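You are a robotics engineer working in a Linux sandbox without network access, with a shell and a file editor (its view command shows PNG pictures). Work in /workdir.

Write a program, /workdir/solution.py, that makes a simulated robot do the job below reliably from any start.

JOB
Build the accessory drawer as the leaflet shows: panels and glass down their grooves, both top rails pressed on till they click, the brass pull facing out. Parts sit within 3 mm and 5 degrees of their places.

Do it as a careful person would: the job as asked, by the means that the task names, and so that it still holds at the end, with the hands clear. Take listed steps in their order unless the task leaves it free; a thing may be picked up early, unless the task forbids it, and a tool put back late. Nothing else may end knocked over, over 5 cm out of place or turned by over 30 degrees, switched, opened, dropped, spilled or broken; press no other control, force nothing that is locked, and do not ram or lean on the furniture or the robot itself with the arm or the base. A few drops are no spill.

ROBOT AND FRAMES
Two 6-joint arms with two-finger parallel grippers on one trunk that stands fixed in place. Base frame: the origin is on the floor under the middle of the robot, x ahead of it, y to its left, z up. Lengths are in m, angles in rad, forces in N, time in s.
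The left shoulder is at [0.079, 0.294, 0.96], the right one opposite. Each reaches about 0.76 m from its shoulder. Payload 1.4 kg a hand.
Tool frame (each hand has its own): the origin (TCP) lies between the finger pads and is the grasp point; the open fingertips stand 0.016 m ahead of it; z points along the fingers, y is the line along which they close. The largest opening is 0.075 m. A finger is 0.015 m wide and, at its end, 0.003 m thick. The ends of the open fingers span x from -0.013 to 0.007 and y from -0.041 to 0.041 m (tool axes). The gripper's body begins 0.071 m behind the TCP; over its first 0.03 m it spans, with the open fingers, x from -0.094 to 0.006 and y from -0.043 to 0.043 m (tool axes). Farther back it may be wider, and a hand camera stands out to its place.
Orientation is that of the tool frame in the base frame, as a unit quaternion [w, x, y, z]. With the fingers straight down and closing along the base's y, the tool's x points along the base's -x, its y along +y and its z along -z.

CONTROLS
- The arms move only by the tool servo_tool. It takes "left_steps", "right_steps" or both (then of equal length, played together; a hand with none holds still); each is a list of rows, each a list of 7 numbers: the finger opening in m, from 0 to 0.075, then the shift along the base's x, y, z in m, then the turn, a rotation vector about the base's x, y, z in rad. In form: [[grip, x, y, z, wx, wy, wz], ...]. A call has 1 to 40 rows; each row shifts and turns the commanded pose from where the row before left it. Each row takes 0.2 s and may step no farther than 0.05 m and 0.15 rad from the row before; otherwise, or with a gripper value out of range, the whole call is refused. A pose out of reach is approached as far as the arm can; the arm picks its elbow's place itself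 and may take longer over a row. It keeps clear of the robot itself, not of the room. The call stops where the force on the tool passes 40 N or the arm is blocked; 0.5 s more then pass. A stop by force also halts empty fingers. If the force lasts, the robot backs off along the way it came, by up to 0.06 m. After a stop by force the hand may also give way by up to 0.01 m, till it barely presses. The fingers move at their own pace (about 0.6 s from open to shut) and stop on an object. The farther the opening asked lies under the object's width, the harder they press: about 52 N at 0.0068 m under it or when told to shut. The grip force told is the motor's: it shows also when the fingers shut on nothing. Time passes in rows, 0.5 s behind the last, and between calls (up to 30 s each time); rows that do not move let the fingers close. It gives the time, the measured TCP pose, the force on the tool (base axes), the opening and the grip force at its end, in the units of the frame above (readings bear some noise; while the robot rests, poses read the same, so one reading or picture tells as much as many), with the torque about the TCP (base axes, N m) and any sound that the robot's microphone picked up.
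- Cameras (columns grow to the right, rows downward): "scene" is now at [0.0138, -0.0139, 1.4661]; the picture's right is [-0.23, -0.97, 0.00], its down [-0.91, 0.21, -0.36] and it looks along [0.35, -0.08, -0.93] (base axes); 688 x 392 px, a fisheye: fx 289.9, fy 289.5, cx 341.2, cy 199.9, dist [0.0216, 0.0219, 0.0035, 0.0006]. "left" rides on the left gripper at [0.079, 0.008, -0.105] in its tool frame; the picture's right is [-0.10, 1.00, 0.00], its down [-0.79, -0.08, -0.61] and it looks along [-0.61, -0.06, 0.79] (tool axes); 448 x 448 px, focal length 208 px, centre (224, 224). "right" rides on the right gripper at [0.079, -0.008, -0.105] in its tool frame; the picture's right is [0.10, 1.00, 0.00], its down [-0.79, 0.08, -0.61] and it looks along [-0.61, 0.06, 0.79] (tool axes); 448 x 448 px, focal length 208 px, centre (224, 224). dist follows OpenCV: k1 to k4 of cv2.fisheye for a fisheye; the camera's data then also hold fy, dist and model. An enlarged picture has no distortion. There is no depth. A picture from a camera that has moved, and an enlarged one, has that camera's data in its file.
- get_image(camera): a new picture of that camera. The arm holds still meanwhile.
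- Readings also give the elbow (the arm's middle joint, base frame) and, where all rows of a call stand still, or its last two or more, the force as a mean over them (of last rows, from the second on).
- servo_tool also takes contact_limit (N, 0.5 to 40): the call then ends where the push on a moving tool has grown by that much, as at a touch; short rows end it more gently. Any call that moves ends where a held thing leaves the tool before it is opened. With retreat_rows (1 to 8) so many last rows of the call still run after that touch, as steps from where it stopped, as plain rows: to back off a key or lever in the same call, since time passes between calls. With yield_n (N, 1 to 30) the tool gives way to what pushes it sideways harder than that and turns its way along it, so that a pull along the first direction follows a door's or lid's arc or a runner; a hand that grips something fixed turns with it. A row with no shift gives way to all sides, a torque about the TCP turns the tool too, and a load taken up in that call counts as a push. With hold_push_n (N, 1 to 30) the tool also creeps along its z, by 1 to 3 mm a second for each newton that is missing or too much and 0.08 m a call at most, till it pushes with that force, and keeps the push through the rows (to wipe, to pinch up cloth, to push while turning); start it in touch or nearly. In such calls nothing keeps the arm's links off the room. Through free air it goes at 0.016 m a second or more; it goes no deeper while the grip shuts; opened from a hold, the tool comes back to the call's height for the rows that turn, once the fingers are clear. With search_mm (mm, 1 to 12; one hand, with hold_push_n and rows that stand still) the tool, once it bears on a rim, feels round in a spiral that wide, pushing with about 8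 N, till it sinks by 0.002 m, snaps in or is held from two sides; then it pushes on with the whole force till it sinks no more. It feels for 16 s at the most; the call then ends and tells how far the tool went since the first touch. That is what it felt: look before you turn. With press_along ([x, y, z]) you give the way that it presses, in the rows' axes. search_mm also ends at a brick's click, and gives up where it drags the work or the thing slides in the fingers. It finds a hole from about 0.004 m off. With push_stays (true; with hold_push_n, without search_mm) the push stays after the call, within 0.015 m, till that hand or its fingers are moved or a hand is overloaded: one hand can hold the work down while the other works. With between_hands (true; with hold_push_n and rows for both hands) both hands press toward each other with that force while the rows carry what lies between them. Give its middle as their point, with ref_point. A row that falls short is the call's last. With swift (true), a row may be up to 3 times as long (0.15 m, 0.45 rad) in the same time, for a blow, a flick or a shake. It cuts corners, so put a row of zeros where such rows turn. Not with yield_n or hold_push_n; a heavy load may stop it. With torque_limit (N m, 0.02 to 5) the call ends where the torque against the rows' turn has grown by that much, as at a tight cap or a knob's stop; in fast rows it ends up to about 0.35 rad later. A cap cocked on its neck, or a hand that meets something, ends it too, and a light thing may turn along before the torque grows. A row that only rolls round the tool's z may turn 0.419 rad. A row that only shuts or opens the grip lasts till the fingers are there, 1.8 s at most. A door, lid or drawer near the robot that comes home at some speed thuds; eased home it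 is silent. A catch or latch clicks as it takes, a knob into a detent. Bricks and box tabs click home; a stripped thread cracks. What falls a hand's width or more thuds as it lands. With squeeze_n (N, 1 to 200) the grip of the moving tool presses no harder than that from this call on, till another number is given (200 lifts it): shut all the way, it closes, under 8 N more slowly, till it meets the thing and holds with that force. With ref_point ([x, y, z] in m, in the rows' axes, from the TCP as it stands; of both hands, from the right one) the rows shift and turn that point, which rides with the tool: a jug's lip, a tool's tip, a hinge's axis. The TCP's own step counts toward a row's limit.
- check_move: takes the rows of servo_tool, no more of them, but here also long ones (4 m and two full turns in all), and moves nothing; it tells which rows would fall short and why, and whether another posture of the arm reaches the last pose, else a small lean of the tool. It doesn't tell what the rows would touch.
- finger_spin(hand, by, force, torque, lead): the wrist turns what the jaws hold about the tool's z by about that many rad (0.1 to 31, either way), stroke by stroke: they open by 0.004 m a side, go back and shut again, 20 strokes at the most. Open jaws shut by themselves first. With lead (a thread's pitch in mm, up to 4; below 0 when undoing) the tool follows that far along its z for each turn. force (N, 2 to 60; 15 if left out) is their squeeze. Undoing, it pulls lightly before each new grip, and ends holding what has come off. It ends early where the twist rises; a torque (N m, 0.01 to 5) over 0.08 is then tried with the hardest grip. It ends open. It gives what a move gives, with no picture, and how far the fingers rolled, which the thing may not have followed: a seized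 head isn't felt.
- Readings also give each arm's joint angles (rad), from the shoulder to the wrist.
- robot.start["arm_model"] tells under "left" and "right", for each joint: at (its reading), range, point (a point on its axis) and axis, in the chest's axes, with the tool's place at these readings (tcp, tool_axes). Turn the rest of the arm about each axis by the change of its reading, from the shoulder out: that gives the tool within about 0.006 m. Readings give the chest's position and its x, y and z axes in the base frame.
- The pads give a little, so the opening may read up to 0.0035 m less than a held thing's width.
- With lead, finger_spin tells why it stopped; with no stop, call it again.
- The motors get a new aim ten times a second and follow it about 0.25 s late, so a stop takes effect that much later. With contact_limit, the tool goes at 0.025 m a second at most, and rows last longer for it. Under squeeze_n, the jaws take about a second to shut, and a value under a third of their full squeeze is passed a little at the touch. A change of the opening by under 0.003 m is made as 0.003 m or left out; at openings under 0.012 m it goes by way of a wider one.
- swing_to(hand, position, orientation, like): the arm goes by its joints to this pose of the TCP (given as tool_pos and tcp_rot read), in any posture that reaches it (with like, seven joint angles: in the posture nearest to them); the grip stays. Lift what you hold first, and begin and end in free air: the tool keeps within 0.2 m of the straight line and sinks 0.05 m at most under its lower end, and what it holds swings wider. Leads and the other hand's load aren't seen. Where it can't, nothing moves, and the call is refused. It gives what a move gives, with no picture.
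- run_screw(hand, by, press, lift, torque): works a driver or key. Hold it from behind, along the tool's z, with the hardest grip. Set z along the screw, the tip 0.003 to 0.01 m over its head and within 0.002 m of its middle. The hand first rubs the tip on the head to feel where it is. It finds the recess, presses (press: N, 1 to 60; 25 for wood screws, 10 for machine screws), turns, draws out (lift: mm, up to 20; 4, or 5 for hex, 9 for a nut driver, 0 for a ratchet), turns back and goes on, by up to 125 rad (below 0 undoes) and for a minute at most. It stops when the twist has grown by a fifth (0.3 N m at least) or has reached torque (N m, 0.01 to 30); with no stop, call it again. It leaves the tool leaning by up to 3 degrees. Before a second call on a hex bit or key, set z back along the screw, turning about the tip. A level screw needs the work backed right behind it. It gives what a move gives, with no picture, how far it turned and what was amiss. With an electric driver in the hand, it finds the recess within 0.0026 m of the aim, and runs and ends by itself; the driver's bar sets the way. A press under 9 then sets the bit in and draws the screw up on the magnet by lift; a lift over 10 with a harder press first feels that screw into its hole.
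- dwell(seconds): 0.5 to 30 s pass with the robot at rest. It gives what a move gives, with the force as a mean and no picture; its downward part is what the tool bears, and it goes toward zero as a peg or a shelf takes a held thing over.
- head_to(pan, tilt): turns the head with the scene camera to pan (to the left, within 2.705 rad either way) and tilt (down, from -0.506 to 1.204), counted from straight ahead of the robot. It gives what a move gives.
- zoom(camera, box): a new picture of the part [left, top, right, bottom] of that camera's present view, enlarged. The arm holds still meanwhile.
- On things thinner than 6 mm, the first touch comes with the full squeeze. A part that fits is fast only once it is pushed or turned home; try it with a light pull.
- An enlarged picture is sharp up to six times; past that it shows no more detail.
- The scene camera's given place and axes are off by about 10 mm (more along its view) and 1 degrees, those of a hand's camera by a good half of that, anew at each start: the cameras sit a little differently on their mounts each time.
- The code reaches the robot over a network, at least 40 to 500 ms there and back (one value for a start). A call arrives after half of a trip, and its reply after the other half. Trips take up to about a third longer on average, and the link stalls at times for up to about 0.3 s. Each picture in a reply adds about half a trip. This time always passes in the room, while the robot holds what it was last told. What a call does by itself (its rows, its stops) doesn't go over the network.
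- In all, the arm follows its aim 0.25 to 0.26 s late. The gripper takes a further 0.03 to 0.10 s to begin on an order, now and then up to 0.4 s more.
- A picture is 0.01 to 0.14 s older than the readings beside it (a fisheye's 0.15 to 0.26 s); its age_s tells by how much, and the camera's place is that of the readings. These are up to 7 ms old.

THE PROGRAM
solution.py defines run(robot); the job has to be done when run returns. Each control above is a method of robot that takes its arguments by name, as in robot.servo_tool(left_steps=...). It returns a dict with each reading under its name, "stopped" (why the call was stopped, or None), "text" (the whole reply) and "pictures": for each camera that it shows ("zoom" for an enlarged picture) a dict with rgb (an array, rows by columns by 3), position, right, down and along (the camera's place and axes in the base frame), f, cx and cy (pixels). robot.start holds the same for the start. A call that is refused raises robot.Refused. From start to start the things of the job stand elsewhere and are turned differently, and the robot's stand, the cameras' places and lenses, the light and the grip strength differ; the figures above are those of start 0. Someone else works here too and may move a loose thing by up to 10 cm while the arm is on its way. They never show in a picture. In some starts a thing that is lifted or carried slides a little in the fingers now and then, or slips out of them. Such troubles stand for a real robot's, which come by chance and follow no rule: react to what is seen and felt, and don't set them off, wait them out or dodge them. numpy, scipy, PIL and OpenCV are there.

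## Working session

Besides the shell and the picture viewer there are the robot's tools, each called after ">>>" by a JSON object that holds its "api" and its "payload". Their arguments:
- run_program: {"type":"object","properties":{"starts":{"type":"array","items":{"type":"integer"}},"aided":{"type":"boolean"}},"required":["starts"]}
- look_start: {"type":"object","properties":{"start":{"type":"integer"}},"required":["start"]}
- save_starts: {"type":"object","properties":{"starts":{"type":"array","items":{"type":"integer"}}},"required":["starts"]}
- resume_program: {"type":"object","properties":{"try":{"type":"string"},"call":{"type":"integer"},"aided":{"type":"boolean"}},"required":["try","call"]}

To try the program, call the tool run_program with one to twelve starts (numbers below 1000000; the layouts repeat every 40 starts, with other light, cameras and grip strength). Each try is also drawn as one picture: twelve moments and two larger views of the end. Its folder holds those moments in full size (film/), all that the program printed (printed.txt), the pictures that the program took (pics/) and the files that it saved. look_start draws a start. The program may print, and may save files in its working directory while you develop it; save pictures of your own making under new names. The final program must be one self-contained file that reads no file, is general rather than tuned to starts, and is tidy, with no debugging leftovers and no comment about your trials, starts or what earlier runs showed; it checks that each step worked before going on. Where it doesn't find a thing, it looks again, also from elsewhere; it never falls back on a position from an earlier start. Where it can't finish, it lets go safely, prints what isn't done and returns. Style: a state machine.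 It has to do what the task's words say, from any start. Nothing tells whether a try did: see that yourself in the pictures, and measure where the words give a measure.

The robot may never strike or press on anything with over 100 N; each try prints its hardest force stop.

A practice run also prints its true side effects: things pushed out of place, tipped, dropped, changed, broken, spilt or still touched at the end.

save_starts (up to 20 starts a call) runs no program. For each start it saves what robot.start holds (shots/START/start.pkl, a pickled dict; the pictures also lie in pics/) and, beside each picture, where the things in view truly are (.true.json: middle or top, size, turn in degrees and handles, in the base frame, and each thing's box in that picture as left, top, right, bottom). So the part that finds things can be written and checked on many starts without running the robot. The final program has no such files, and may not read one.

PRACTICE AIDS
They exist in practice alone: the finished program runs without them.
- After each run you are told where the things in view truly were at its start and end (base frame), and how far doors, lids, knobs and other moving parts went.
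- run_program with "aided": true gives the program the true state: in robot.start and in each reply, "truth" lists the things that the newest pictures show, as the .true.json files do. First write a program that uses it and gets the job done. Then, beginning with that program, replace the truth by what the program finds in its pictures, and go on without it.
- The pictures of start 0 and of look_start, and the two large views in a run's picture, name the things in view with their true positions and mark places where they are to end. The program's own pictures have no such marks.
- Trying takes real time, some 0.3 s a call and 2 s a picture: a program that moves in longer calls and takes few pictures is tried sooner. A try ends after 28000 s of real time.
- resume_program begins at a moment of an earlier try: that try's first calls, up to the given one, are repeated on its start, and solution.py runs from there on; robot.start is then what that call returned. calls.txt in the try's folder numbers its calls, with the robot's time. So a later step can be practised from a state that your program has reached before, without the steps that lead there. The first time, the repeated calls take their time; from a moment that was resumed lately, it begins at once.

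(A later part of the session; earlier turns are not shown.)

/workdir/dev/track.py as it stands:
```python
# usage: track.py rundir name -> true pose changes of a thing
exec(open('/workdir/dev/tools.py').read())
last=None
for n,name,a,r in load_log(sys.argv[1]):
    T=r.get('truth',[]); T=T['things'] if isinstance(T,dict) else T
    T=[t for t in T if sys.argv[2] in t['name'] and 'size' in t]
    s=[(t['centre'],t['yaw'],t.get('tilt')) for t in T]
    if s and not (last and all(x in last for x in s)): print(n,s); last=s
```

>>> {"api": "run_program", "payload": {"starts": [35,60,66,0,17,30], "aided": true}}

```text
start 35: the program ran to its end; ended at 334 s after 279 calls; force stops 0; side effects: none; picture: runs/026_start35/film.png
truly, at the start (base frame, m): drawer floor middle [0.519, 0.052, 0.796], turned -86.0 degrees; side panel middle [0.55, 0.24, 0.784], turned -90.0 degrees; side panel middle [0.55, 0.305, 0.784], turned -90.0 degrees; back panel middle [0.517, -0.255, 0.784], turned 0.0 degrees; glass pane middle [0.517, -0.19, 0.784], turned 0.0 degrees; brass pull middle [0.352, 0.088, 0.756], turned 162.0 degrees; top rail middle [0.609, 0.418, 0.754], turned -116.0 degrees; top rail middle [0.474, -0.418, 0.754], turned 114.0 degrees; grey work board middle [0.518, 0.025, 0.752], turned -90.0 degrees
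truly, at the end (base frame, m): drawer floor middle [0.52, 0.022, 0.796], turned -129.0 degrees; side panel middle [0.434, -0.088, 0.8], turned -129.0 degrees; side panel middle [0.608, 0.13, 0.8], turned -129.0 degrees; back panel middle [0.598, -0.039, 0.8], turned 51.0 degrees; glass pane middle [0.517, -0.19, 0.784], turned 0.0 degrees; brass pull middle [0.352, 0.088, 0.756], turned 162.0 degrees; top rail middle [0.609, 0.418, 0.754], turned -116.0 degrees; top rail middle [0.474, -0.418, 0.754], turned 113.0 degrees
carry: TEST let go of second side panel
Not done: glass pane, first top rail, second top rail, brass pull.

start 60: the program ran to its end; ended at 519 s after 322 calls; force stops 0; side effects: none; picture: runs/026_start60/film.png
truly, at the start (base frame, m): drawer floor middle [0.432, -0.065, 0.796], turned 12.0 degrees; side panel middle [0.466, 0.107, 0.784], turned -90.0 degrees; side panel middle [0.466, 0.172, 0.784], turned -90.0 degrees; back panel middle [0.439, -0.388, 0.784], turned 0.0 degrees; glass pane middle [0.439, -0.323, 0.784], turned 0.0 degrees; brass pull middle [0.357, 0.296, 0.756], turned 14.0 degrees; top rail middle [0.435, 0.247, 0.762], turned -90.0 degrees; top rail middle [0.437, -0.533, 0.754], turned -25.0 degrees; grey work board middle [0.437, -0.108, 0.752], turned -90.0 degrees
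truly, at the end (base frame, m): drawer floor middle [0.389, -0.106, 0.796], turned -96.0 degrees; side panel middle [0.374, -0.244, 0.8], turned -96.0 degrees; side panel middle [0.405, 0.032, 0.8], turned -96.0 degrees; back panel middle [0.488, -0.117, 0.8], turned 84.0 degrees; glass pane middle [0.429, -0.287, 0.778], turned -2.0 degrees; brass pull middle [0.357, 0.296, 0.756], turned 14.0 degrees; top rail middle [0.435, 0.247, 0.762], turned -90.0 degrees; top rail middle [0.437, -0.533, 0.754], turned -25.0 degrees
carry: TEST let go of glass pane
plan: no hand can bring the glass pane to its place
plan: no hand can bring the glass pane to its place
plan: no hand can bring the glass pane to its place
plan: no hand can bring the glass pane to its place
plan: no hand can bring the glass pane to its place
plan: no hand can bring the glass pane to its place
plan: no hand can bring the glass pane to its place
Not done: glass pane, first top rail, second top rail, brass pull.

start 66: the program ran to its end; ended at 259 s after 167 calls; force stops 0; side effects: none; picture: runs/026_start66/film.png
truly, at the start (base frame, m): drawer floor middle [0.38, -0.172, 0.796], turned 160.0 degrees; side panel middle [0.408, 0.076, 0.784], turned -91.0 degrees; side panel middle [0.409, 0.141, 0.784], turned -91.0 degrees; back panel middle [0.366, -0.418, 0.784], turned -1.0 degrees; glass pane middle [0.367, -0.353, 0.784], turned -1.0 degrees; brass pull middle [0.238, 0.204, 0.756], turned -174.0 degrees; top rail middle [0.458, 0.276, 0.754], turned 89.0 degrees; top rail middle [0.315, -0.569, 0.754], turned -11.0 degrees; grey work board middle [0.372, -0.139, 0.752], turned -91.0 degrees
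truly, at the end (base frame, m): drawer floor middle [0.38, -0.172, 0.796], turned 160.0 degrees; side panel middle [0.408, 0.076, 0.784], turned -91.0 degrees; side panel middle [0.409, 0.141, 0.784], turned -91.0 degrees; back panel middle [0.345, -0.265, 0.8], turned -20.0 degrees; glass pane middle [0.367, -0.353, 0.784], turned -1.0 degrees; brass pull middle [0.238, 0.204, 0.756], turned -174.0 degrees; top rail middle [0.458, 0.276, 0.754], turned 89.0 degrees; top rail middle [0.315, -0.569, 0.754], turned -11.0 degrees
carry: TEST let go of back panel
approach: the left arm has no free way
solution.py:2372: UserWarning: Gimbal lock detected. Setting third angle to zero since it is not possible to uniquely determine all angles.
  _wrap(Job,'approach',None,lambda j: (log(j.robot.n,'%.0fs'%j.robot.t,'APPROACH'), j.task.giver and (_task(0,j.task),log('   meeting',show(j.task.thing.world)))))
Not done: first side panel, second side panel, glass pane, first top rail, second top rail, brass pull.

start 0: the program ran to its end; ended at 485 s after 311 calls; force stops 0; side effects: none; picture: runs/026_start0/film.png
truly, at the start (base frame, m): drawer floor middle [0.565, 0.002, 0.796], turned -85.0 degrees; side panel middle [0.561, 0.221, 0.784], turned -91.0 degrees; side panel middle [0.562, 0.286, 0.784], turned -91.0 degrees; back panel middle [0.526, -0.273, 0.784], turned -1.0 degrees; glass pane middle [0.526, -0.208, 0.784], turned -1.0 degrees; brass pull middle [0.368, 0.165, 0.756], turned 153.0 degrees; top rail middle [0.587, 0.441, 0.754], turned -157.0 degrees; top rail middle [0.532, -0.431, 0.754], turned 68.0 degrees; grey work board middle [0.529, 0.007, 0.752], turned -91.0 degrees
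truly, at the end (base frame, m): drawer floor middle [0.526, 0.011, 0.796], turned -121.0 degrees; side panel middle [0.456, -0.109, 0.8], turned -121.0 degrees; side panel middle [0.597, 0.13, 0.8], turned 59.0 degrees; back panel middle [0.611, -0.04, 0.8], turned 59.0 degrees; glass pane middle [0.526, -0.208, 0.784], turned -1.0 degrees; brass pull middle [0.368, 0.165, 0.756], turned 153.0 degrees; top rail middle [0.587, 0.441, 0.754], turned -157.0 degrees; top rail middle [0.532, -0.431, 0.754], turned 68.0 degrees
carry: TEST let go of second side panel
solution.py:2372: UserWarning: Gimbal lock detected. Setting third angle to zero since it is not possible to uniquely determine all angles.
  _wrap(Job,'approach',None,lambda j: (log(j.robot.n,'%.0fs'%j.robot.t,'APPROACH'), j.task.giver and (_task(0,j.task),log('   meeting',show(j.task.thing.world)))))
Not done: glass pane, first top rail, second top rail, brass pull.

start 17: the program ran to its end; ended at 379 s after 267 calls; force stops 0; side effects: none; picture: runs/026_start17/film.png
truly, at the start (base frame, m): drawer floor middle [0.416, -0.13, 0.796], turned -90.0 degrees; side panel middle [0.448, 0.085, 0.784], turned -90.0 degrees; side panel middle [0.448, 0.15, 0.784], turned -90.0 degrees; back panel middle [0.414, -0.41, 0.784], turned 0.0 degrees; glass pane middle [0.414, -0.345, 0.784], turned 0.0 degrees; brass pull middle [0.267, 0.055, 0.756], turned -103.0 degrees; top rail middle [0.478, 0.276, 0.754], turned -48.0 degrees; top rail middle [0.437, -0.553, 0.756], turned -130.0 degrees; grey work board middle [0.416, -0.13, 0.752], turned -90.0 degrees
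truly, at the end (base frame, m): drawer floor middle [0.416, -0.13, 0.796], turned -90.0 degrees; side panel middle [0.415, -0.269, 0.8], turned -90.0 degrees; side panel middle [0.417, 0.009, 0.8], turned -91.0 degrees; back panel middle [0.515, -0.132, 0.8], turned 89.0 degrees; glass pane middle [0.317, -0.128, 0.8], turned 89.0 degrees; brass pull middle [0.267, 0.055, 0.756], turned -103.0 degrees; top rail middle [0.478, 0.276, 0.754], turned -48.0 degrees; top rail middle [0.437, -0.553, 0.756], turned -130.0 degrees
carry: TEST let go of glass pane
Not done: first top rail, second top rail, brass pull.

start 30: the program ran to its end; ended at 721 s after 448 calls; force stops 0; side effects: none; picture: runs/026_start30/film.png
truly, at the start (base frame, m): drawer floor middle [0.37, -0.1, 0.796], turned -90.0 degrees; side panel middle [0.4, 0.115, 0.784], turned -90.0 degrees; side panel middle [0.4, 0.18, 0.784], turned -90.0 degrees; back panel middle [0.37, -0.38, 0.784], turned 0.0 degrees; glass pane middle [0.37, -0.315, 0.784], turned 0.0 degrees; brass pull middle [0.206, 0.231, 0.756], turned -101.0 degrees; top rail middle [0.421, 0.318, 0.754], turned 101.0 degrees; top rail middle [0.389, -0.463, 0.76], turned -69.0 degrees; grey work board middle [0.37, -0.1, 0.752], turned -90.0 degrees; white lounge t-shirt middle [0.688, -0.182, 0.784], its own corners (two of the hem, then the upper outer ends) [[0.782, -0.174, 0.743], [0.678, -0.2, 0.742], [0.769, -0.053, 0.752], [0.757, -0.242, 0.741]], the middle of its top edge [0.578, -0.15, 0.745], 12% lying open; olive lounge shorts middle [0.699, 0.135, 0.77], its own corners (two of the hem, then the upper outer ends) [[0.748, 0.126, 0.741], [0.744, 0.237, 0.741], [0.627, 0.26, 0.744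], [0.602, 0.118, 0.743]], the middle of its top edge [0.676, 0.216, 0.741], 19% lying open
truly, at the end (base frame, m): drawer floor middle [0.37, -0.1, 0.796], turned -90.0 degrees; side panel middle [0.371, -0.238, 0.8], turned -90.0 degrees; side panel middle [0.37, 0.039, 0.8], turned -90.0 degrees; back panel middle [0.469, -0.098, 0.8], turned 90.0 degrees; glass pane middle [0.283, -0.358, 0.761], turned -1.0 degrees; brass pull middle [0.206, 0.231, 0.756], turned -101.0 degrees; top rail middle [0.42, 0.318, 0.754], turned 101.0 degrees; top rail middle [0.389, -0.463, 0.76], turned -69.0 degrees
carry: TEST let go of glass pane
straddle: the glass pane has moved
plan: no hand can bring the glass pane to its place
plan: no hand can bring the glass pane to its place
plan: no hand can bring the glass pane to its place
plan: no hand can bring the glass pane to its place
Not done: glass pane, first top rail, second top rail, brass pull.
```

```bash
cd /workdir; for s in 60 30; do echo == $s; awk '/TEST let go/{f=1} f' runs/026_start$s/dbg.txt | grep -v "best \(first\|second\|brass\|drawer\)" | cut -c1-170 | head -70; done
```

```text
== 60
PRINT carry: TEST let go of glass pane
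258 426s RECOVER
   grip 0.0
   grip 0.0281
262 433s LOOK_ROUND
   267 best glass pane 0.03 (434.4 -310.8 884.0 | y1.2 p0.7 r0.0)
   268 best glass pane 0.29 (448.3 -305.5 783.5 | y-2.5 p0.0 r2.0)
   269 best glass pane 0.75 (447.1 -290.3 781.3 | y-2.3 p-0.6 r-21.9)
   269 best glass pane 0.70 (447.2 -290.7 781.4 | y-2.2 p-0.7 r-21.8)
   270 best glass pane 0.64 (553.1 187.5 762.6 | y90.8 p-0.5 r51.1)
   270 best glass pane 0.80 (553.2 187.3 762.5 | y-89.2 p0.4 r129.0)
   271 best glass pane 0.52 (303.3 191.1 767.7 | y90.4 p0.0 r-108.8)
   271 best glass pane 0.62 (303.3 191.4 767.6 | y-89.6 p-0.1 r-71.2)
   272 best glass pane 0.60 (558.4 -388.1 761.6 | y89.9 p0.6 r51.2)
   272 best glass pane 0.76 (558.4 -388.2 761.5 | y-90.0 p-0.5 r129.0)
   273 best glass pane 0.63 (440.3 -314.3 767.6 | y177.2 p-0.6 r-129.8)
   273 best glass pane 0.63 (440.4 -314.2 767.6 | y177.2 p-0.6 r-130.0)
276 437s PLAN
TASK glass pane right to drawer floor take (58.1 0.0 22.6 | y180.0 p7.0 r180.0) goal (0.0 -99.0 51.6 | y180.0 p0.0 r0.0) ()
276 437s APPROACH
   279 obs r[-0.1 2.6 -4.5|-5.9 0.5 0.6] M 88/83 T 90/94 d[-13.1 -0.0 -0.0|-8.7 8.1 -1.2]
   279 best glass pane 0.92 (438.1 -282.9 778.2 | y-2.3 p-0.7 r-35.0)
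279 457s PLAN
PRINT plan: no hand can bring the glass pane to its place
279 457s RECOVER
279 457s LOOK_ROUND
   284 best glass pane 0.93 (437.9 -283.3 777.2 | y-2.4 p-0.3 r-35.0)
   284 best glass pane 0.93 (437.9 -283.4 777.2 | y-2.4 p-0.3 r-35.0)
287 468s PLAN
PRINT plan: no hand can bring the glass pane to its place
287 468s RECOVER
287 468s LOOK_ROUND
   291 best glass pane 0.93 (437.8 -283.3 777.3 | y-2.4 p-0.3 r-35.0)
   291 best glass pane 0.93 (437.9 -283.3 777.2 | y-2.4 p-0.3 r-35.0)
294 468s PLAN
PRINT plan: no hand can bring the glass pane to its place
294 468s RECOVER
294 468s LOOK_ROUND
   298 best glass pane 0.93 (437.8 -283.3 777.4 | y-2.4 p-0.3 r-35.0)
   298 best glass pane 0.93 (437.8 -283.3 777.4 | y-2.4 p-0.3 r-35.0)
301 468s PLAN
PRINT plan: no hand can bring the glass pane to its place
301 468s RECOVER
301 468s LOOK_ROUND
   305 best glass pane 0.93 (437.8 -283.3 777.4 | y-2.4 p-0.3 r-35.0)
   305 best glass pane 0.93 (437.8 -283.3 777.3 | y-2.4 p-0.3 r-35.0)
308 468s PLAN
PRINT plan: no hand can bring the glass pane to its place
308 468s RECOVER
308 468s LOOK_ROUND
   312 best glass pane 0.93 (437.8 -283.2 777.5 | y-2.4 p-0.3 r-35.0)
   312 best glass pane 0.93 (437.8 -283.3 777.4 | y-2.4 p-0.3 r-35.0)
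315 468s PLAN
PRINT plan: no hand can bring the glass pane to its place
315 468s RECOVER
315 468s LOOK_ROUND
   319 best glass pane 0.93 (437.8 -283.2 777.5 | y-2.4 p-0.3 r-35.0)
   319 best glass pane 0.93 (437.8 -283.3 777.4 | y-2.4 p-0.3 r-35.0)
322 468s PLAN
PRINT plan: no hand can bring the glass pane to its place
322 468s RECOVER
322 468s LOOK_ROUND
PRINT Not done: glass pane, first top rail, second top rail, brass pull.
== 30
PRINT carry: TEST let go of glass pane
193 292s RECOVER
   grip 0.0
   grip 0.0281
197 299s LOOK_ROUND
   202 best glass pane 0.20 (381.4 -331.4 860.7 | y1.0 p-0.0 r0.5)
   203 best glass pane 0.32 (385.1 -311.3 782.3 | y0.9 p-0.0 r-8.1)
   204 best glass pane 0.49 (385.1 -322.9 783.6 | y0.9 p-0.0 r-26.0)
   204 best glass pane 0.49 (385.1 -322.9 783.6 | y0.9 p-0.0 r-26.0)
   205 best glass pane 0.78 (375.0 -366.9 766.9 | y179.9 p-1.7 r-59.2)
   205 best glass pane 0.76 (375.1 -366.9 766.9 | y179.9 p-1.7 r-59.4)
   206 best glass pane 0.77 (374.9 -366.2 767.9 | y-0.0 p1.5 r58.8)
   206 best glass pane 0.77 (375.4 -366.5 767.5 | y-0.0 p1.5 r59.4)
   207 best glass pane 0.51 (406.5 -365.1 768.8 | y2.1 p-2.0 r58.5)
   207 best glass pane 0.50 (406.8 -365.1 769.0 | y2.0 p-1.8 r58.7)
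   208 best glass pane 0.83 (380.0 -372.8 756.7 | y1.0 p-0.2 r59.0)
   208 best glass pane 0.84 (380.1 -372.9 756.6 | y1.1 p-0.3 r59.2)
211 303s PLAN
TASK glass pane right to drawer floor take (5.7 -0.0 23.1 | y-0.0 p21.0 r180.0) goal (0.0 -99.0 51.6 | y0.0 p0.0 r0.0) ()
211 303s APPROACH
   214 obsW r[-3.7 1.2 3.1|-29.0 7.2 5.5] M 70/85 T 82/88 d[-11.8 -0.2 1.8|-5.9 10.5 0.5]
   214 best glass pane 0.87 (378.9 -370.6 761.8 | y-179.2 p-0.1 r-71.2)
214 322s PLAN
PUSH glass pane right to board take (-149.5 -15.4 0.0 | y28.0 p0.0 r-90.0) goal (262.1 -102.0 14.0 | y-90.1 p-0.1 r-71.2) ()
214 322s APPROACH
   217 obs r[-2.3 3.9 -2.2|-5.1 -4.5 17.4] M 76/85 T 92/79 d[1.1 -0.1 0.6|0.3 0.6 -0.2]
   217 best glass pane 0.82 (378.6 -370.6 761.1 | y-178.8 p0.4 r-70.1)
217 336s DESCEND
   219 obs r[-2.6 3.6 -2.1|-5.7 -2.3 16.8] M 74 T 96 d[-0.8 -0.1 0.0|0.2 0.2 0.3]
   221 obs r[-2.9 3.2 -1.9|-7.2 -0.7 16.8] M 75 T 95 d[-0.4 0.1 0.0|0.0 0.3 -0.3]
221 344s GRASP
221 344s PUSH
222 351s RELEASE
   grip 0.0311
225 356s LOOK_ROUND
   230 best glass pane 0.36 (280.8 -368.6 759.2 | y-179.7 p-0.5 r-71.6)
   230 best glass pane 0.35 (280.7 -368.6 759.2 | y-179.7 p-0.6 r-71.6)
   231 best glass pane 0.25 (384.5 -335.2 783.7 | y0.6 p-0.0 r-1.3)
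   232 best glass pane 0.23 (385.2 -332.5 787.7 | y0.6 p-0.2 r-2.5)
   233 best glass pane 0.77 (344.2 -363.2 766.1 | y0.7 p-0.2 r59.2)
   233 best glass pane 0.78 (344.2 -363.3 766.0 | y0.7 p-0.2 r59.4)
   234 best glass pane 0.81 (346.2 -366.5 760.6 | y-179.1 p0.4 r-59.3)
   234 best glass pane 0.83 (346.1 -366.6 760.4 | y-179.1 p0.5 r-59.4)
   235 best glass pane 0.83 (346.1 -368.8 756.8 | y0.5 p0.2 r59.2)
   235 best glass pane 0.82 (346.2 -368.8 756.6 | y0.6 p0.1 r59.4)
   236 best glass pane 0.34 (267.3 -363.1 767.9 | y-179.4 p-0.1 r-57.9)
   236 best glass pane 0.34 (267.3 -363.1 767.9 | y-179.4 p-0.1 r-58.1)
239 360s PLAN
TASK glass pane right to drawer floor take (-5.7 0.0 23.1 | y180.0 p21.0 r180.0) goal (0.0 -99.0 51.6 | y180.0 p0.0 r0.0) ()
239 360s APPROACH
   242 obsn r[-3.9 0.5 2.9|-29.9 7.8 5.8] M 71/83 T 83/83 d[13.0 -0.1 -0.4|3.3 -6.8 0.7]
   242 best glass pane 0.84 (347.3 -366.9 761.1 | y0.5 p0.2 r72.5)
242 378s PLAN
PUSH glass pane right to board take (151.3 11.1 0.0 | y-159.0 p0.0 r-90.0) goal (257.6 -103.4 13.3 | y89.6 p0.2 r72.5) ()
242 378s APPROACH
   245 obs r[-1.9 4.2 -2.0|-7.4 -5.5 14.4] M 80/85 T 96/88 d[-0.9 0.2 0.7|-0.3 -0.7 -0.1]
   245 best glass pane 0.91 (347.0 -367.0 760.4 | y0.9 p-0.4 r71.5)
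245 391s DESCEND
   247 obs r[-2.2 4.0 -2.3|-8.2 -3.2 13.7] M 75 T 97 d[0.5 0.1 -0.1|-0.2 -0.4 0.3]
   249 obs r[-2.6 4.0 -2.2|-8.6 -1.8 13.9] M 72 T 95 d[0.5 0.1 -0.0|-0.2 -0.0 0.2]
249 399s GRASP
249 399s PUSH
250 405s RELEASE
   grip 0.0311
253 410s LOOK_ROUND
   258 best glass pane 0.45 (283.1 -367.2 760.3 | y0.1 p-0.9 r57.5)
   258 best glass pane 0.44 (283.1 -367.4 760.4 | y0.2 p-1.0 r58.5)
   259 best glass pane 0.21 (385.1 -336.3 783.7 | y-0.6 p-0.1 r-2.5)
   260 best glass pane 0.40 (384.8 -321.4 783.5 | y-0.5 p-0.4 r-25.3)
   260 best glass pane 0.40 (384.8 -321.4 783.5 | y-0.5 p-0.4 r-25.3)
```

View /workdir/runs/026_start60/film.png

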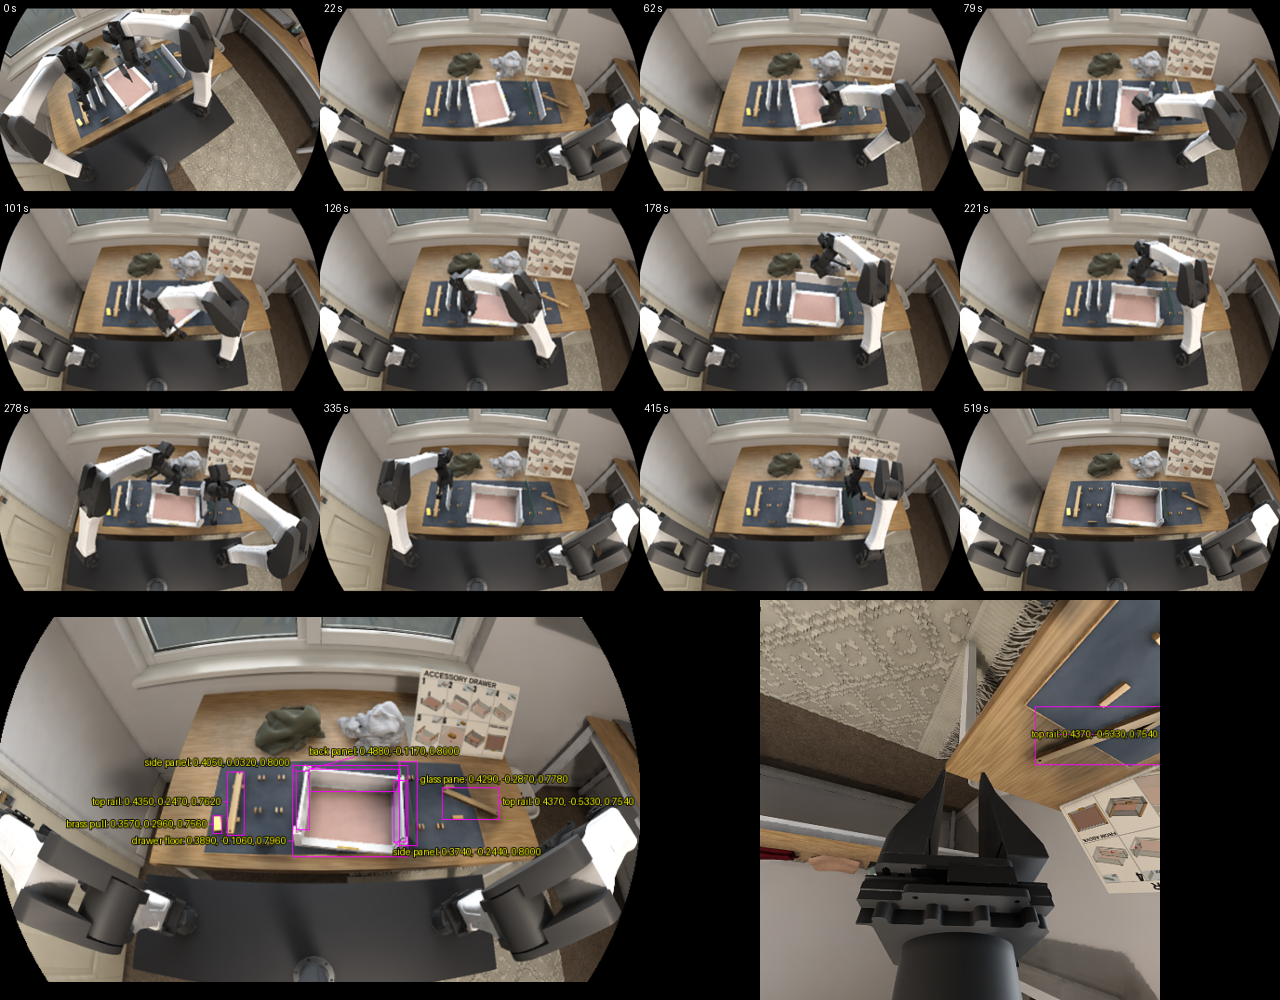

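```bash
cd /workdir && awk '/^253 410s/{f=1} f' runs/026_start30/dbg.txt | grep -v "best \(first\|second\|brass\|drawer\)" | cut -c1-170 | head -75; python3 dev/track.py runs/026_start30 glass | tail -20
```

```text
253 410s LOOK_ROUND
   258 best glass pane 0.45 (283.1 -367.2 760.3 | y0.1 p-0.9 r57.5)
   258 best glass pane 0.44 (283.1 -367.4 760.4 | y0.2 p-1.0 r58.5)
   259 best glass pane 0.21 (385.1 -336.3 783.7 | y-0.6 p-0.1 r-2.5)
   260 best glass pane 0.40 (384.8 -321.4 783.5 | y-0.5 p-0.4 r-25.3)
   260 best glass pane 0.40 (384.8 -321.4 783.5 | y-0.5 p-0.4 r-25.3)
   261 best glass pane 0.54 (305.7 -365.7 763.2 | y-1.6 p2.0 r58.9)
   261 best glass pane 0.53 (305.7 -365.7 763.2 | y-1.6 p2.1 r59.2)
   262 best glass pane 0.53 (333.8 -363.9 767.0 | y179.6 p0.0 r-59.0)
   262 best glass pane 0.54 (333.6 -363.8 767.0 | y179.6 p0.0 r-59.3)
   263 best glass pane 0.44 (265.8 -362.9 767.6 | y-0.2 p-0.3 r58.7)
   263 best glass pane 0.44 (265.8 -362.8 767.8 | y-0.3 p-0.2 r58.9)
   264 best glass pane 0.37 (368.1 -364.3 766.6 | y179.2 p-0.6 r-58.8)
   264 best glass pane 0.34 (367.9 -364.2 766.8 | y179.3 p-0.5 r-59.1)
267 414s SEARCH
   269 obs l[0.6 0.6 -3.7|-1.1 -9.5 -2.2] M 76
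   270 best glass pane 0.00 (385.0 -323.3 783.6 | y0.9 p0.0 r0.0)
   271 best glass pane 0.00 (385.0 -323.3 783.6 | y0.9 p0.0 r0.0)
   272 best glass pane 0.45 (402.6 268.5 766.3 | y11.1 p1.2 r-73.8)
   272 best glass pane 0.56 (402.7 268.5 766.3 | y-168.9 p-1.2 r-106.3)
   273 best glass pane 0.49 (398.6 316.5 762.1 | y178.6 p-4.1 r60.5)
   273 best glass pane 0.57 (398.7 315.8 762.3 | y-1.0 p4.3 r119.6)
   274 best glass pane 0.35 (402.5 304.4 759.8 | y179.1 p-0.1 r92.7)
   274 best glass pane 0.47 (403.3 306.6 759.3 | y0.0 p0.5 r88.4)
   275 best glass pane 0.59 (494.3 225.7 762.9 | y91.5 p-1.2 r58.7)
   275 best glass pane 0.58 (494.3 225.6 762.9 | y91.5 p-1.2 r58.9)
   277 obs l[0.2 0.0 -3.9|-5.9 -4.9 -3.1] M 76
   278 best glass pane 0.00 (385.0 -323.3 783.6 | y0.9 p0.0 r0.0)
   279 best glass pane 0.00 (385.0 -323.3 783.6 | y0.9 p0.0 r0.0)
   280 best glass pane 0.57 (496.8 181.3 763.6 | y91.2 p-0.5 r60.9)
   280 best glass pane 0.66 (496.7 181.4 763.6 | y-88.8 p0.6 r118.6)
   281 best glass pane 0.60 (403.6 101.2 765.6 | y177.6 p-3.7 r128.6)
   281 best glass pane 0.60 (403.6 101.2 765.6 | y177.6 p-3.7 r128.7)
   282 best glass pane 0.25 (365.4 190.8 767.8 | y90.9 p-0.4 r89.7)
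   282 best glass pane 0.25 (365.5 190.7 767.8 | y91.0 p-0.4 r89.6)
   283 best glass pane 0.17 (396.8 188.0 764.9 | y97.5 p0.2 r54.6)
   283 best glass pane 0.17 (396.8 187.9 764.9 | y97.5 p0.2 r54.6)
   285 obs l[-0.6 0.8 -3.6|-7.0 3.3 3.0] M 82
   286 best glass pane 0.37 (386.2 -319.9 783.2 | y0.0 p-0.1 r-6.5)
   287 best glass pane 0.53 (365.0 -322.0 781.6 | y0.3 p-1.1 r-5.4)
   288 best glass pane 0.00 (797.5 -652.5 766.0 | y105.1 p0.0 r54.0)
   288 best glass pane 0.00 (797.5 -652.5 766.0 | y105.1 p0.0 r54.0)
   289 best glass pane 0.00 (782.5 -637.5 766.0 | y112.0 p0.0 r54.0)
   289 best glass pane 0.00 (782.5 -637.5 766.0 | y112.0 p0.0 r54.0)
   290 best glass pane 0.00 (797.5 -685.0 766.0 | y118.9 p0.0 r54.0)
   290 best glass pane 0.00 (797.5 -685.0 766.0 | y118.9 p0.0 r54.0)
   291 best glass pane 0.00 (777.5 -657.5 766.0 | y122.3 p0.0 r54.0)
   291 best glass pane 0.00 (777.5 -657.5 766.0 | y122.3 p0.0 r54.0)
   294 obs r[-0.8 5.2 -0.2|-10.7 13.6 2.6] M 74
   295 best glass pane 0.11 (382.0 -321.9 783.6 | y1.2 p-0.0 r-0.2)
   296 best glass pane 0.06 (382.2 -321.9 783.2 | y1.4 p0.1 r-1.3)
   297 best glass pane 0.53 (500.7 -402.9 766.1 | y91.3 p-1.2 r62.3)
   297 best glass pane 0.67 (500.5 -403.3 766.3 | y-88.7 p1.2 r117.1)
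   298 best glass pane 0.66 (417.7 -506.7 767.4 | y0.9 p-0.1 r45.5)
   298 best glass pane 0.86 (417.6 -506.8 767.6 | y-179.1 p0.1 r135.1)
   299 best glass pane 0.58 (502.2 -384.6 762.2 | y90.1 p1.3 r62.2)
   299 best glass pane 0.74 (502.1 -384.6 762.2 | y-89.9 p-1.3 r117.2)
   300 best glass pane 0.07 (435.6 -405.5 765.0 | y81.8 p0.0 r52.5)
   300 best glass pane 0.08 (435.5 -405.5 765.0 | y81.8 p0.0 r52.5)
300 473s PLAN
TASK glass pane right to None take (-107.4 14.9 0.0 | y-173.0 p0.0 r-90.0)
300 473s APPROACH
   303 obsn r[-0.8 4.8 -0.4|-10.5 12.6 3.3] M 71/84 T 70/49 d[-2.8 0.1 1.5|-0.1 -7.8 0.3]
   303 best glass pane 0.61 (503.3 -403.4 760.7 | y-89.2 p-0.2 r114.3)
303 484s STRADDLE
   306 obsn r[4.5 1.5 -0.3|-6.9 7.9 15.5] M 80 T 19 d[0.1 -0.0 -0.0|0.0 0.1 -0.4]
PRINT straddle: the glass pane has moved
306 499s RECOVER
   grip 0.0751
309 508s LOOK_ROUND
   314 best glass pane 0.83 (501.5 -404.5 760.1 | y-89.4 p-0.5 r126.5)
   314 best glass pane 0.83 (501.5 -404.5 760.1 | y-89.4 p-0.5 r126.3)
   315 best glass pane 0.26 (384.3 -310.2 782.2 | y-0.6 p-0.2 r-7.8)
   316 best glass pane 0.39 (384.4 -321.5 783.2 | y-0.5 p-0.3 r-25.3)
   316 best glass pane 0.38 (384.3 -321.6 783.2 | y-0.5 p-0.3 r-25.3)
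0 [([0.37, -0.315, 0.784], 0.0, 0)]
188 [([0.37, -0.314, 0.784], 0.0, 1)]
189 [([0.369, -0.314, 0.811], 0.0, 1)]
192 [([0.363, -0.322, 0.861], 0.0, 1)]
193 [([0.363, -0.362, 0.762], 0.0, 71)]
222 [([0.332, -0.358, 0.761], 0.0, 72)]
250 [([0.285, -0.358, 0.761], -1.0, 73)]
251 [([0.284, -0.358, 0.761], -1.0, 72)]
253 [([0.283, -0.358, 0.761], -1.0, 72)]
```

```bash
cd /workdir && export OMP_NUM_THREADS=1 && cat dev/pics.py dev/snap.py; python3 dev/pics.py runs/026_start30 3 420 205 212 233 258 297 314
```

```text
exec(open('/workdir/dev/tools.py').read())
d=sys.argv[1]; R=Replay(d)
ims=[]
for n in map(int,sys.argv[4:]):
    ims.append(label(cv2.imread(d+'/pics/'+R.files[n]),n))
mont(ims,int(sys.argv[2]),int(sys.argv[3]))
# usage: snap.py rundir call -> dev/snaps/NAME_call.pkl : the world as it stood when refresh began after this call
exec(open('/workdir/dev/tools.py').read())
d=sys.argv[1]; N=int(sys.argv[2])
exec(compile(open(d+'/solution.py').read(),'solution.py','exec'))
R=Replay(d); Recorder=lambda r:r; log=lambda *a:None
def snap(w):
    if R.n>=N:
        B=[w.head,w.board,w.drawer]+w.parts+[b for a in w.arms for b in a.bodies]
        os.makedirs('/workdir/dev/snaps',exist_ok=True)
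        pickle.dump(dict(d=d,n=R.n,local=[b.local for b in B],parent=[None if b.parent is None else B.index(b.parent) for b in B],found=[p.found for p in w.parts],done=[p.done for p in w.parts],
          tool=[a.tool for a in w.arms],load=[None,None],ns=[],cams=[],error=[(a.error,a.error_cov) for a in w.arms]),open('/workdir/dev/snaps/%s_%d.pkl'%(os.path.basename(d),N),'wb')); raise EndOfLog()
_wrap(World,'refresh',None,snap)
try: run(R)
except EndOfLog as e: _bi.print(d,'end',e,R.n)Traceback (most recent call last):
  File "/workdir/dev/pics.py", line 5, in <module>
    ims.append(label(cv2.imread(d+'/pics/'+R.files[n]),n))
                                           ~~~~~~~^^^
KeyError: 212
```

View /tmp/a.png

```text
The path /tmp/a.png does not exist. Please provide a valid path.
```

```bash
cd /workdir && export OMP_NUM_THREADS=1 && python3 dev/pics.py runs/026_start30 3 420 205 213 233 258 297 314
```

```text
(no output)
```

View /tmp/a.png

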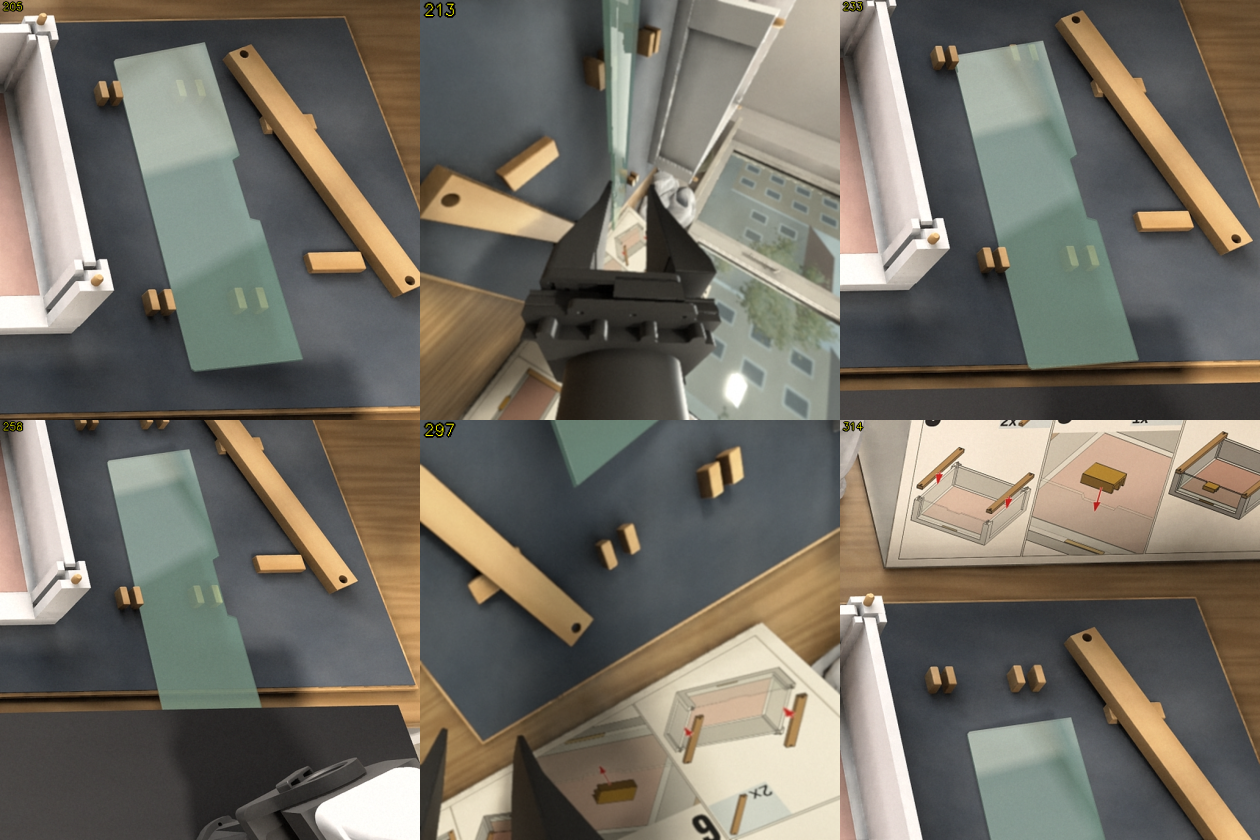

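```bash
cd /workdir && echo == 65; grep -n "TASK\|PRINT\|PLAN\|best back\|best drawer" runs/024_start65/dbg.txt | cut -c1-170 | head -40; echo == 59; grep "TASK\|PRINT" runs/024_start59/dbg.txt | cut -c1-170 | head -40; echo == 64; grep -B12 -A8 "PRINT lower" runs/024_start64/dbg.txt | cut -c1-170
```

```text
== 65
3:   8 best drawer floor 0.84 (572.1 -0.0 748.0 | y-82.2 p0.0 r0.0)
4:   9 best back panel 0.99 (527.2 -275.2 783.6 | y-0.8 p-0.0 r-0.1)
8:   16 best drawer floor 0.71 (572.7 -0.4 748.0 | y-82.2 p-0.0 r0.0)
9:   16 best drawer floor 0.64 (572.8 -0.4 748.0 | y97.8 p0.0 r-0.0)
11:   19 best drawer floor 0.84 (572.2 -0.0 748.0 | y-82.2 p-0.0 r0.0)
12:   20 best back panel 0.99 (527.2 -275.0 783.6 | y-0.8 p-0.0 r-0.1)
21:26 10s PLAN
22:PRINT plan: no hand can bring the back panel to its place
25:   29 best drawer floor 0.84 (572.2 0.0 748.0 | y-82.2 p-0.0 r0.0)
26:   30 best back panel 0.99 (527.2 -275.0 783.6 | y-0.8 p-0.0 r-0.1)
38:37 10s PLAN
39:PRINT plan: no hand can bring the back panel to its place
42:   40 best drawer floor 0.84 (572.2 0.0 748.0 | y-82.2 p-0.0 r0.0)
43:   41 best back panel 0.99 (527.2 -275.0 783.5 | y-0.8 p-0.0 r-0.1)
55:48 10s PLAN
56:PRINT plan: no hand can bring the back panel to its place
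59:   51 best drawer floor 0.84 (572.2 0.0 748.0 | y-82.2 p-0.0 r0.0)
60:   52 best back panel 0.99 (527.2 -275.0 783.5 | y-0.8 p-0.0 r-0.1)
80:62 10s PLAN
81:TASK drawer floor left to board take (-139.0 -100.9 76.6 | y-90.0 p7.0 r-180.0) goal (0.0 -50.0 0.0 | y-27.5 p0.0 r0.0) (14,)
90:   72 best drawer floor 0.93 (555.3 5.7 748.0 | y-81.2 p-0.0 r0.0)
91:   75 best drawer floor 0.94 (520.4 4.8 748.0 | y-81.6 p-0.0 r0.0)
92:   78 best drawer floor 0.96 (491.8 3.1 748.0 | y-82.8 p-0.0 r0.0)
93:   81 best drawer floor 0.95 (471.7 9.9 748.0 | y-86.0 p-0.0 r0.0)
94:   84 best drawer floor 0.93 (473.9 3.9 748.0 | y-100.4 p-0.0 r0.0)
95:   87 best drawer floor 0.94 (475.8 4.6 748.0 | y-112.6 p-0.0 r0.0)
96:   90 best drawer floor 0.89 (478.2 5.8 748.0 | y-118.7 p-0.0 r0.0)
100:   97 best drawer floor 0.86 (478.5 6.0 748.0 | y-118.7 p0.0 r0.0)
101:   98 best back panel 0.99 (527.0 -274.9 783.7 | y-0.8 p-0.0 r-0.1)
109:104 150s PLAN
110:TASK back panel right to drawer floor take (-24.2 0.0 22.5 | y180.0 p35.0 r180.0) goal (0.0 99.0 51.6 | y180.0 p0.0 r0.0) ()
144:   150 best drawer floor 0.86 (478.4 6.1 748.0 | y-118.7 p0.0 r0.0)
152:156 233s PLAN
153:TASK first side panel left to drawer floor take (-7.5 0.0 22.9 | y180.0 p28.0 r180.0) goal (139.0 0.0 51.6 | y90.0 p0.0 r0.0) ()
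191:   210 best drawer floor 0.82 (478.5 6.1 748.0 | y-118.7 p0.0 r0.0)
198:215 315s PLAN
199:TASK second side panel left to drawer floor take (-5.7 0.0 23.1 | y180.0 p21.0 r180.0) goal (-139.0 0.0 51.6 | y90.0 p0.0 r0.0) ()
233:   261 best drawer floor 0.83 (478.5 6.1 748.0 | y-118.7 p0.0 r0.0)
239:265 388s PLAN
240:TASK glass pane right to drawer floor take (-3.9 0.0 23.0 | y180.0 p14.0 r180.0) goal (0.0 -99.0 51.6 | y180.0 p0.0 r0.0) ()
== 59
TASK drawer floor right to board take (-131.5 99.0 76.9 | y-0.0 p28.0 r180.0) goal (0.0 -50.0 0.0 | y-37.0 p0.0 r0.0) (28,)
TASK drawer floor right to board take (139.0 -99.0 76.0 | y-0.0 p0.0 r180.0) goal (0.0 -50.0 0.0 | y-36.7 p0.0 r0.0) (2,)
TASK drawer floor right to board take (139.0 -99.0 76.0 | y-0.0 p0.0 r180.0) goal (-0.0 -50.0 0.0 | y-36.4 p0.0 r0.0) (2,)
TASK drawer floor right to board take (139.0 -99.0 76.0 | y-0.0 p0.0 r180.0) goal (-0.0 -50.0 0.0 | y-36.6 p0.0 r0.0) (2,)
TASK drawer floor right to board take (139.0 -99.0 76.0 | y-0.0 p0.0 r180.0) goal (0.0 -50.0 0.0 | y-36.8 p0.0 r0.0) (2,)
TASK drawer floor right to board take (139.0 -99.0 76.0 | y-0.0 p0.0 r180.0) goal (0.0 -50.0 0.0 | y-36.5 p0.0 r0.0) (2,)
TASK drawer floor right to board take (139.0 -99.0 76.0 | y-0.0 p0.0 r180.0) goal (0.0 -50.0 -0.0 | y-36.6 p0.0 r0.0) (2,)
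TASK drawer floor right to board take (139.0 -99.0 76.0 | y-0.0 p0.0 r180.0) goal (0.0 -50.0 0.0 | y-36.7 p0.0 r0.0) (2,)
TASK drawer floor right to board take (139.0 -99.0 76.0 | y-0.0 p0.0 r180.0) goal (0.0 -50.0 0.0 | y-36.8 p0.0 r0.0) (2,)
TASK drawer floor right to board take (139.0 -99.0 76.0 | y-0.0 p0.0 r180.0) goal (0.0 -50.0 0.0 | y-37.0 p0.0 r0.0) (2,)
TASK drawer floor right to board take (139.0 -99.0 76.0 | y-0.0 p0.0 r180.0) goal (0.0 -50.0 0.0 | y-36.9 p0.0 r0.0) (2,)
TASK drawer floor right to board take (139.0 -99.0 76.0 | y-0.0 p0.0 r180.0) goal (0.0 -50.0 0.0 | y-37.0 p0.0 r0.0) (2,)
TASK drawer floor right to board take (139.0 -99.0 76.0 | y-0.0 p0.0 r180.0) goal (0.0 -50.0 0.0 | y-37.1 p0.0 r0.0) (2,)
TASK drawer floor right to board take (139.0 -99.0 76.0 | y-0.0 p0.0 r180.0) goal (-0.0 -50.0 0.0 | y-37.0 p0.0 r0.0) (2,)
TASK drawer floor right to board take (139.0 -99.0 76.0 | y-0.0 p0.0 r180.0) goal (-0.0 -50.0 0.0 | y-37.1 p0.0 r0.0) (2,)
TASK drawer floor right to board take (139.0 -99.0 76.0 | y-0.0 p0.0 r180.0) goal (0.0 -50.0 0.0 | y-37.1 p0.0 r0.0) (2,)
TASK drawer floor right to board take (139.0 -99.0 76.0 | y-0.0 p0.0 r180.0) goal (-0.0 -50.0 0.0 | y-37.2 p0.0 r0.0) (2,)
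TASK drawer floor right to board take (139.0 -99.0 76.0 | y-0.0 p0.0 r180.0) goal (-0.0 -50.0 0.0 | y-37.4 p0.0 r0.0) (2,)
TASK drawer floor right to board take (139.0 -99.0 76.0 | y-0.0 p0.0 r180.0) goal (0.0 -50.0 -0.0 | y-37.3 p0.0 r0.0) (2,)
TASK drawer floor right to board take (139.0 -99.0 76.0 | y-0.0 p0.0 r180.0) goal (0.0 -50.0 0.0 | y-37.4 p0.0 r0.0) (2,)
TASK drawer floor right to board take (139.0 -99.0 76.0 | y-0.0 p0.0 r180.0) goal (0.0 -50.0 0.0 | y-37.2 p0.0 r0.0) (2,)
TASK drawer floor right to board take (139.0 -99.0 76.0 | y-0.0 p0.0 r180.0) goal (0.0 -50.0 0.0 | y-37.3 p0.0 r0.0) (2,)
TASK drawer floor right to board take (139.0 -99.0 76.0 | y-0.0 p0.0 r180.0) goal (0.0 -50.0 -0.0 | y-37.3 p0.0 r0.0) (2,)
TASK drawer floor right to board take (139.0 -99.0 76.0 | y-0.0 p0.0 r180.0) goal (0.0 -50.0 0.0 | y-37.4 p0.0 r0.0) (2,)
TASK drawer floor right to board take (139.0 -99.0 76.0 | y-0.0 p0.0 r180.0) goal (-0.0 -50.0 -0.0 | y-37.4 p0.0 r0.0) (2,)
TASK drawer floor right to board take (139.0 -99.0 76.0 | y-0.0 p0.0 r180.0) goal (-0.0 -50.0 -0.0 | y-37.7 p0.0 r0.0) (2,)
TASK drawer floor right to board take (139.0 -99.0 76.0 | y-0.0 p0.0 r180.0) goal (-0.0 -50.0 0.0 | y-37.9 p0.0 r0.0) (2,)
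TASK drawer floor right to board take (139.0 -99.0 76.0 | y-0.0 p0.0 r180.0) goal (0.0 -50.0 0.0 | y-37.9 p0.0 r0.0) (2,)
TASK drawer floor right to board take (139.0 -99.0 76.0 | y-0.0 p0.0 r180.0) goal (-0.0 -50.0 0.0 | y-37.9 p0.0 r0.0) (2,)
TASK back panel right to drawer floor take (-3.9 0.0 23.0 | y180.0 p14.0 r180.0) goal (0.0 99.0 51.6 | y180.0 p0.0 r0.0) ()
TASK first side panel right to drawer floor take (-24.2 0.0 22.5 | y180.0 p35.0 r180.0) goal (139.0 0.0 51.6 | y90.0 p0.0 r0.0) ()
TASK second side panel left to drawer floor take (-7.5 0.0 22.9 | y180.0 p28.0 r180.0) goal (-139.0 0.0 51.6 | y90.0 p0.0 r0.0) ()
TASK glass pane right to drawer floor take (-1.9 0.0 22.6 | y180.0 p7.0 r180.0) goal (0.0 -99.0 51.6 | y180.0 p0.0 r0.0) ()
TASK first top rail right to drawer floor take (0.0 -0.0 11.8 | y-0.0 p0.0 r180.0) goal (139.0 0.0 94.0 | y-90.0 p0.0 r0.0) ()
TASK second top rail left to drawer floor take (-20.7 0.0 12.9 | y180.0 p21.0 r180.0) goal (-139.0 0.0 94.0 | y90.0 p0.0 r0.0) ()
TASK brass pull left to drawer floor take (-0.0 0.0 15.0 | y180.0 p0.0 r180.0) goal (0.0 -105.9 75.8 | y0.0 p0.0 r0.0) ()
PRINT approach: the brass pull is not where it was seen
TASK brass pull left to drawer floor take (-1.9 0.0 14.1 | y180.0 p7.0 r180.0) goal (0.0 -105.9 75.8 | y0.0 p0.0 r0.0) ()
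PRINT The drawer is built.
== 64
   210 obs r[0.4 0.0 -1.6|4.3 -0.4 1.6] M 79/93/88 T 00/96/96 d[0.2 0.1 -0.3|0.4 1.2 -1.1]
      OFF [ 1.   0.4 80.8  1.  -0.4 79.9] roll -0.1 lead [-0.  2. -3.] inhand [0.0 0.4 -0.6|-1.3 2.5 -5.0]
   214 obs r[0.4 0.0 -1.6|4.4 -0.5 1.8] M 77/94/87 T 00/96/95 d[0.1 -0.0 0.1|-0.1 0.0 0.3]
      OFF [-0.4  0.5 75.  -0.4 -0.  73.3] roll 0.1 lead [-1.  2.  0.] inhand [0.1 0.4 -0.6|-1.3 2.5 -4.7]
214 284s ENTER
   218 obs r[0.4 -0.0 -1.6|4.4 -0.5 1.8] M 75/92/87 T 00/95/95 d[0.0 0.1 0.0|0.1 0.4 -0.7]
      OFF [-1.2  0.5 64.3 -1.2 -0.3 62.9] roll 0.1 lead [ 0.  2. -1.] inhand [0.1 0.5 -0.5|-1.2 2.9 -5.4]
218 287s LOWER
   222 obsn r[0.4 -0.0 -1.6|4.4 -0.5 1.8] M 63/90/86 T 00/97/91 d[0.6 0.0 -0.0|-0.0 0.1 0.3]
      OFF [0.2 0.5 1.2 0.2 0.5 2.3] roll 0.6 lead [ 1.  2. -6.] inhand [0.7 0.5 -0.5|-1.0 4.6 -5.0]
   226 obsn r[0.4 -0.0 -1.6|4.4 -0.5 1.8] M 72/89/85 T 00/81/94 d[0.3 0.1 0.1|-0.0 0.0 0.6]
      OFF [0.2 0.1 0.1 0.2 0.3 1.4] roll 0.3 lead [ -0.   1. -10.] inhand [0.4 0.5 -0.4|-1.1 3.1 -4.5]
PRINT lower: the left arm was stopped: stopped in row 4 (left hand): the arm was blocked; the commanded pose is now the measured one
227 298s RECOVER
   grip 0.0074
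228 299s REGAIN
   233 best drawer floor 0.75 (372.2 -86.3 748.0 | y-130.7 p-0.0 r0.0)
   233 best drawer floor 0.74 (372.2 -86.3 748.0 | y-130.7 p-0.0 r0.0)
   235 obs l[-5.9 6.2 3.2|15.5 39.0 15.5] M 85/77 T 77/00 d[0.0 0.3 1.3|-0.5 -1.0 0.5]
235 306s CARRY
   238 obs l[-5.4 6.1 3.2|16.3 36.7 14.5] M 85/78 T 85/00 d[0.0 0.1 -0.1|0.0 -0.1 0.1]
```

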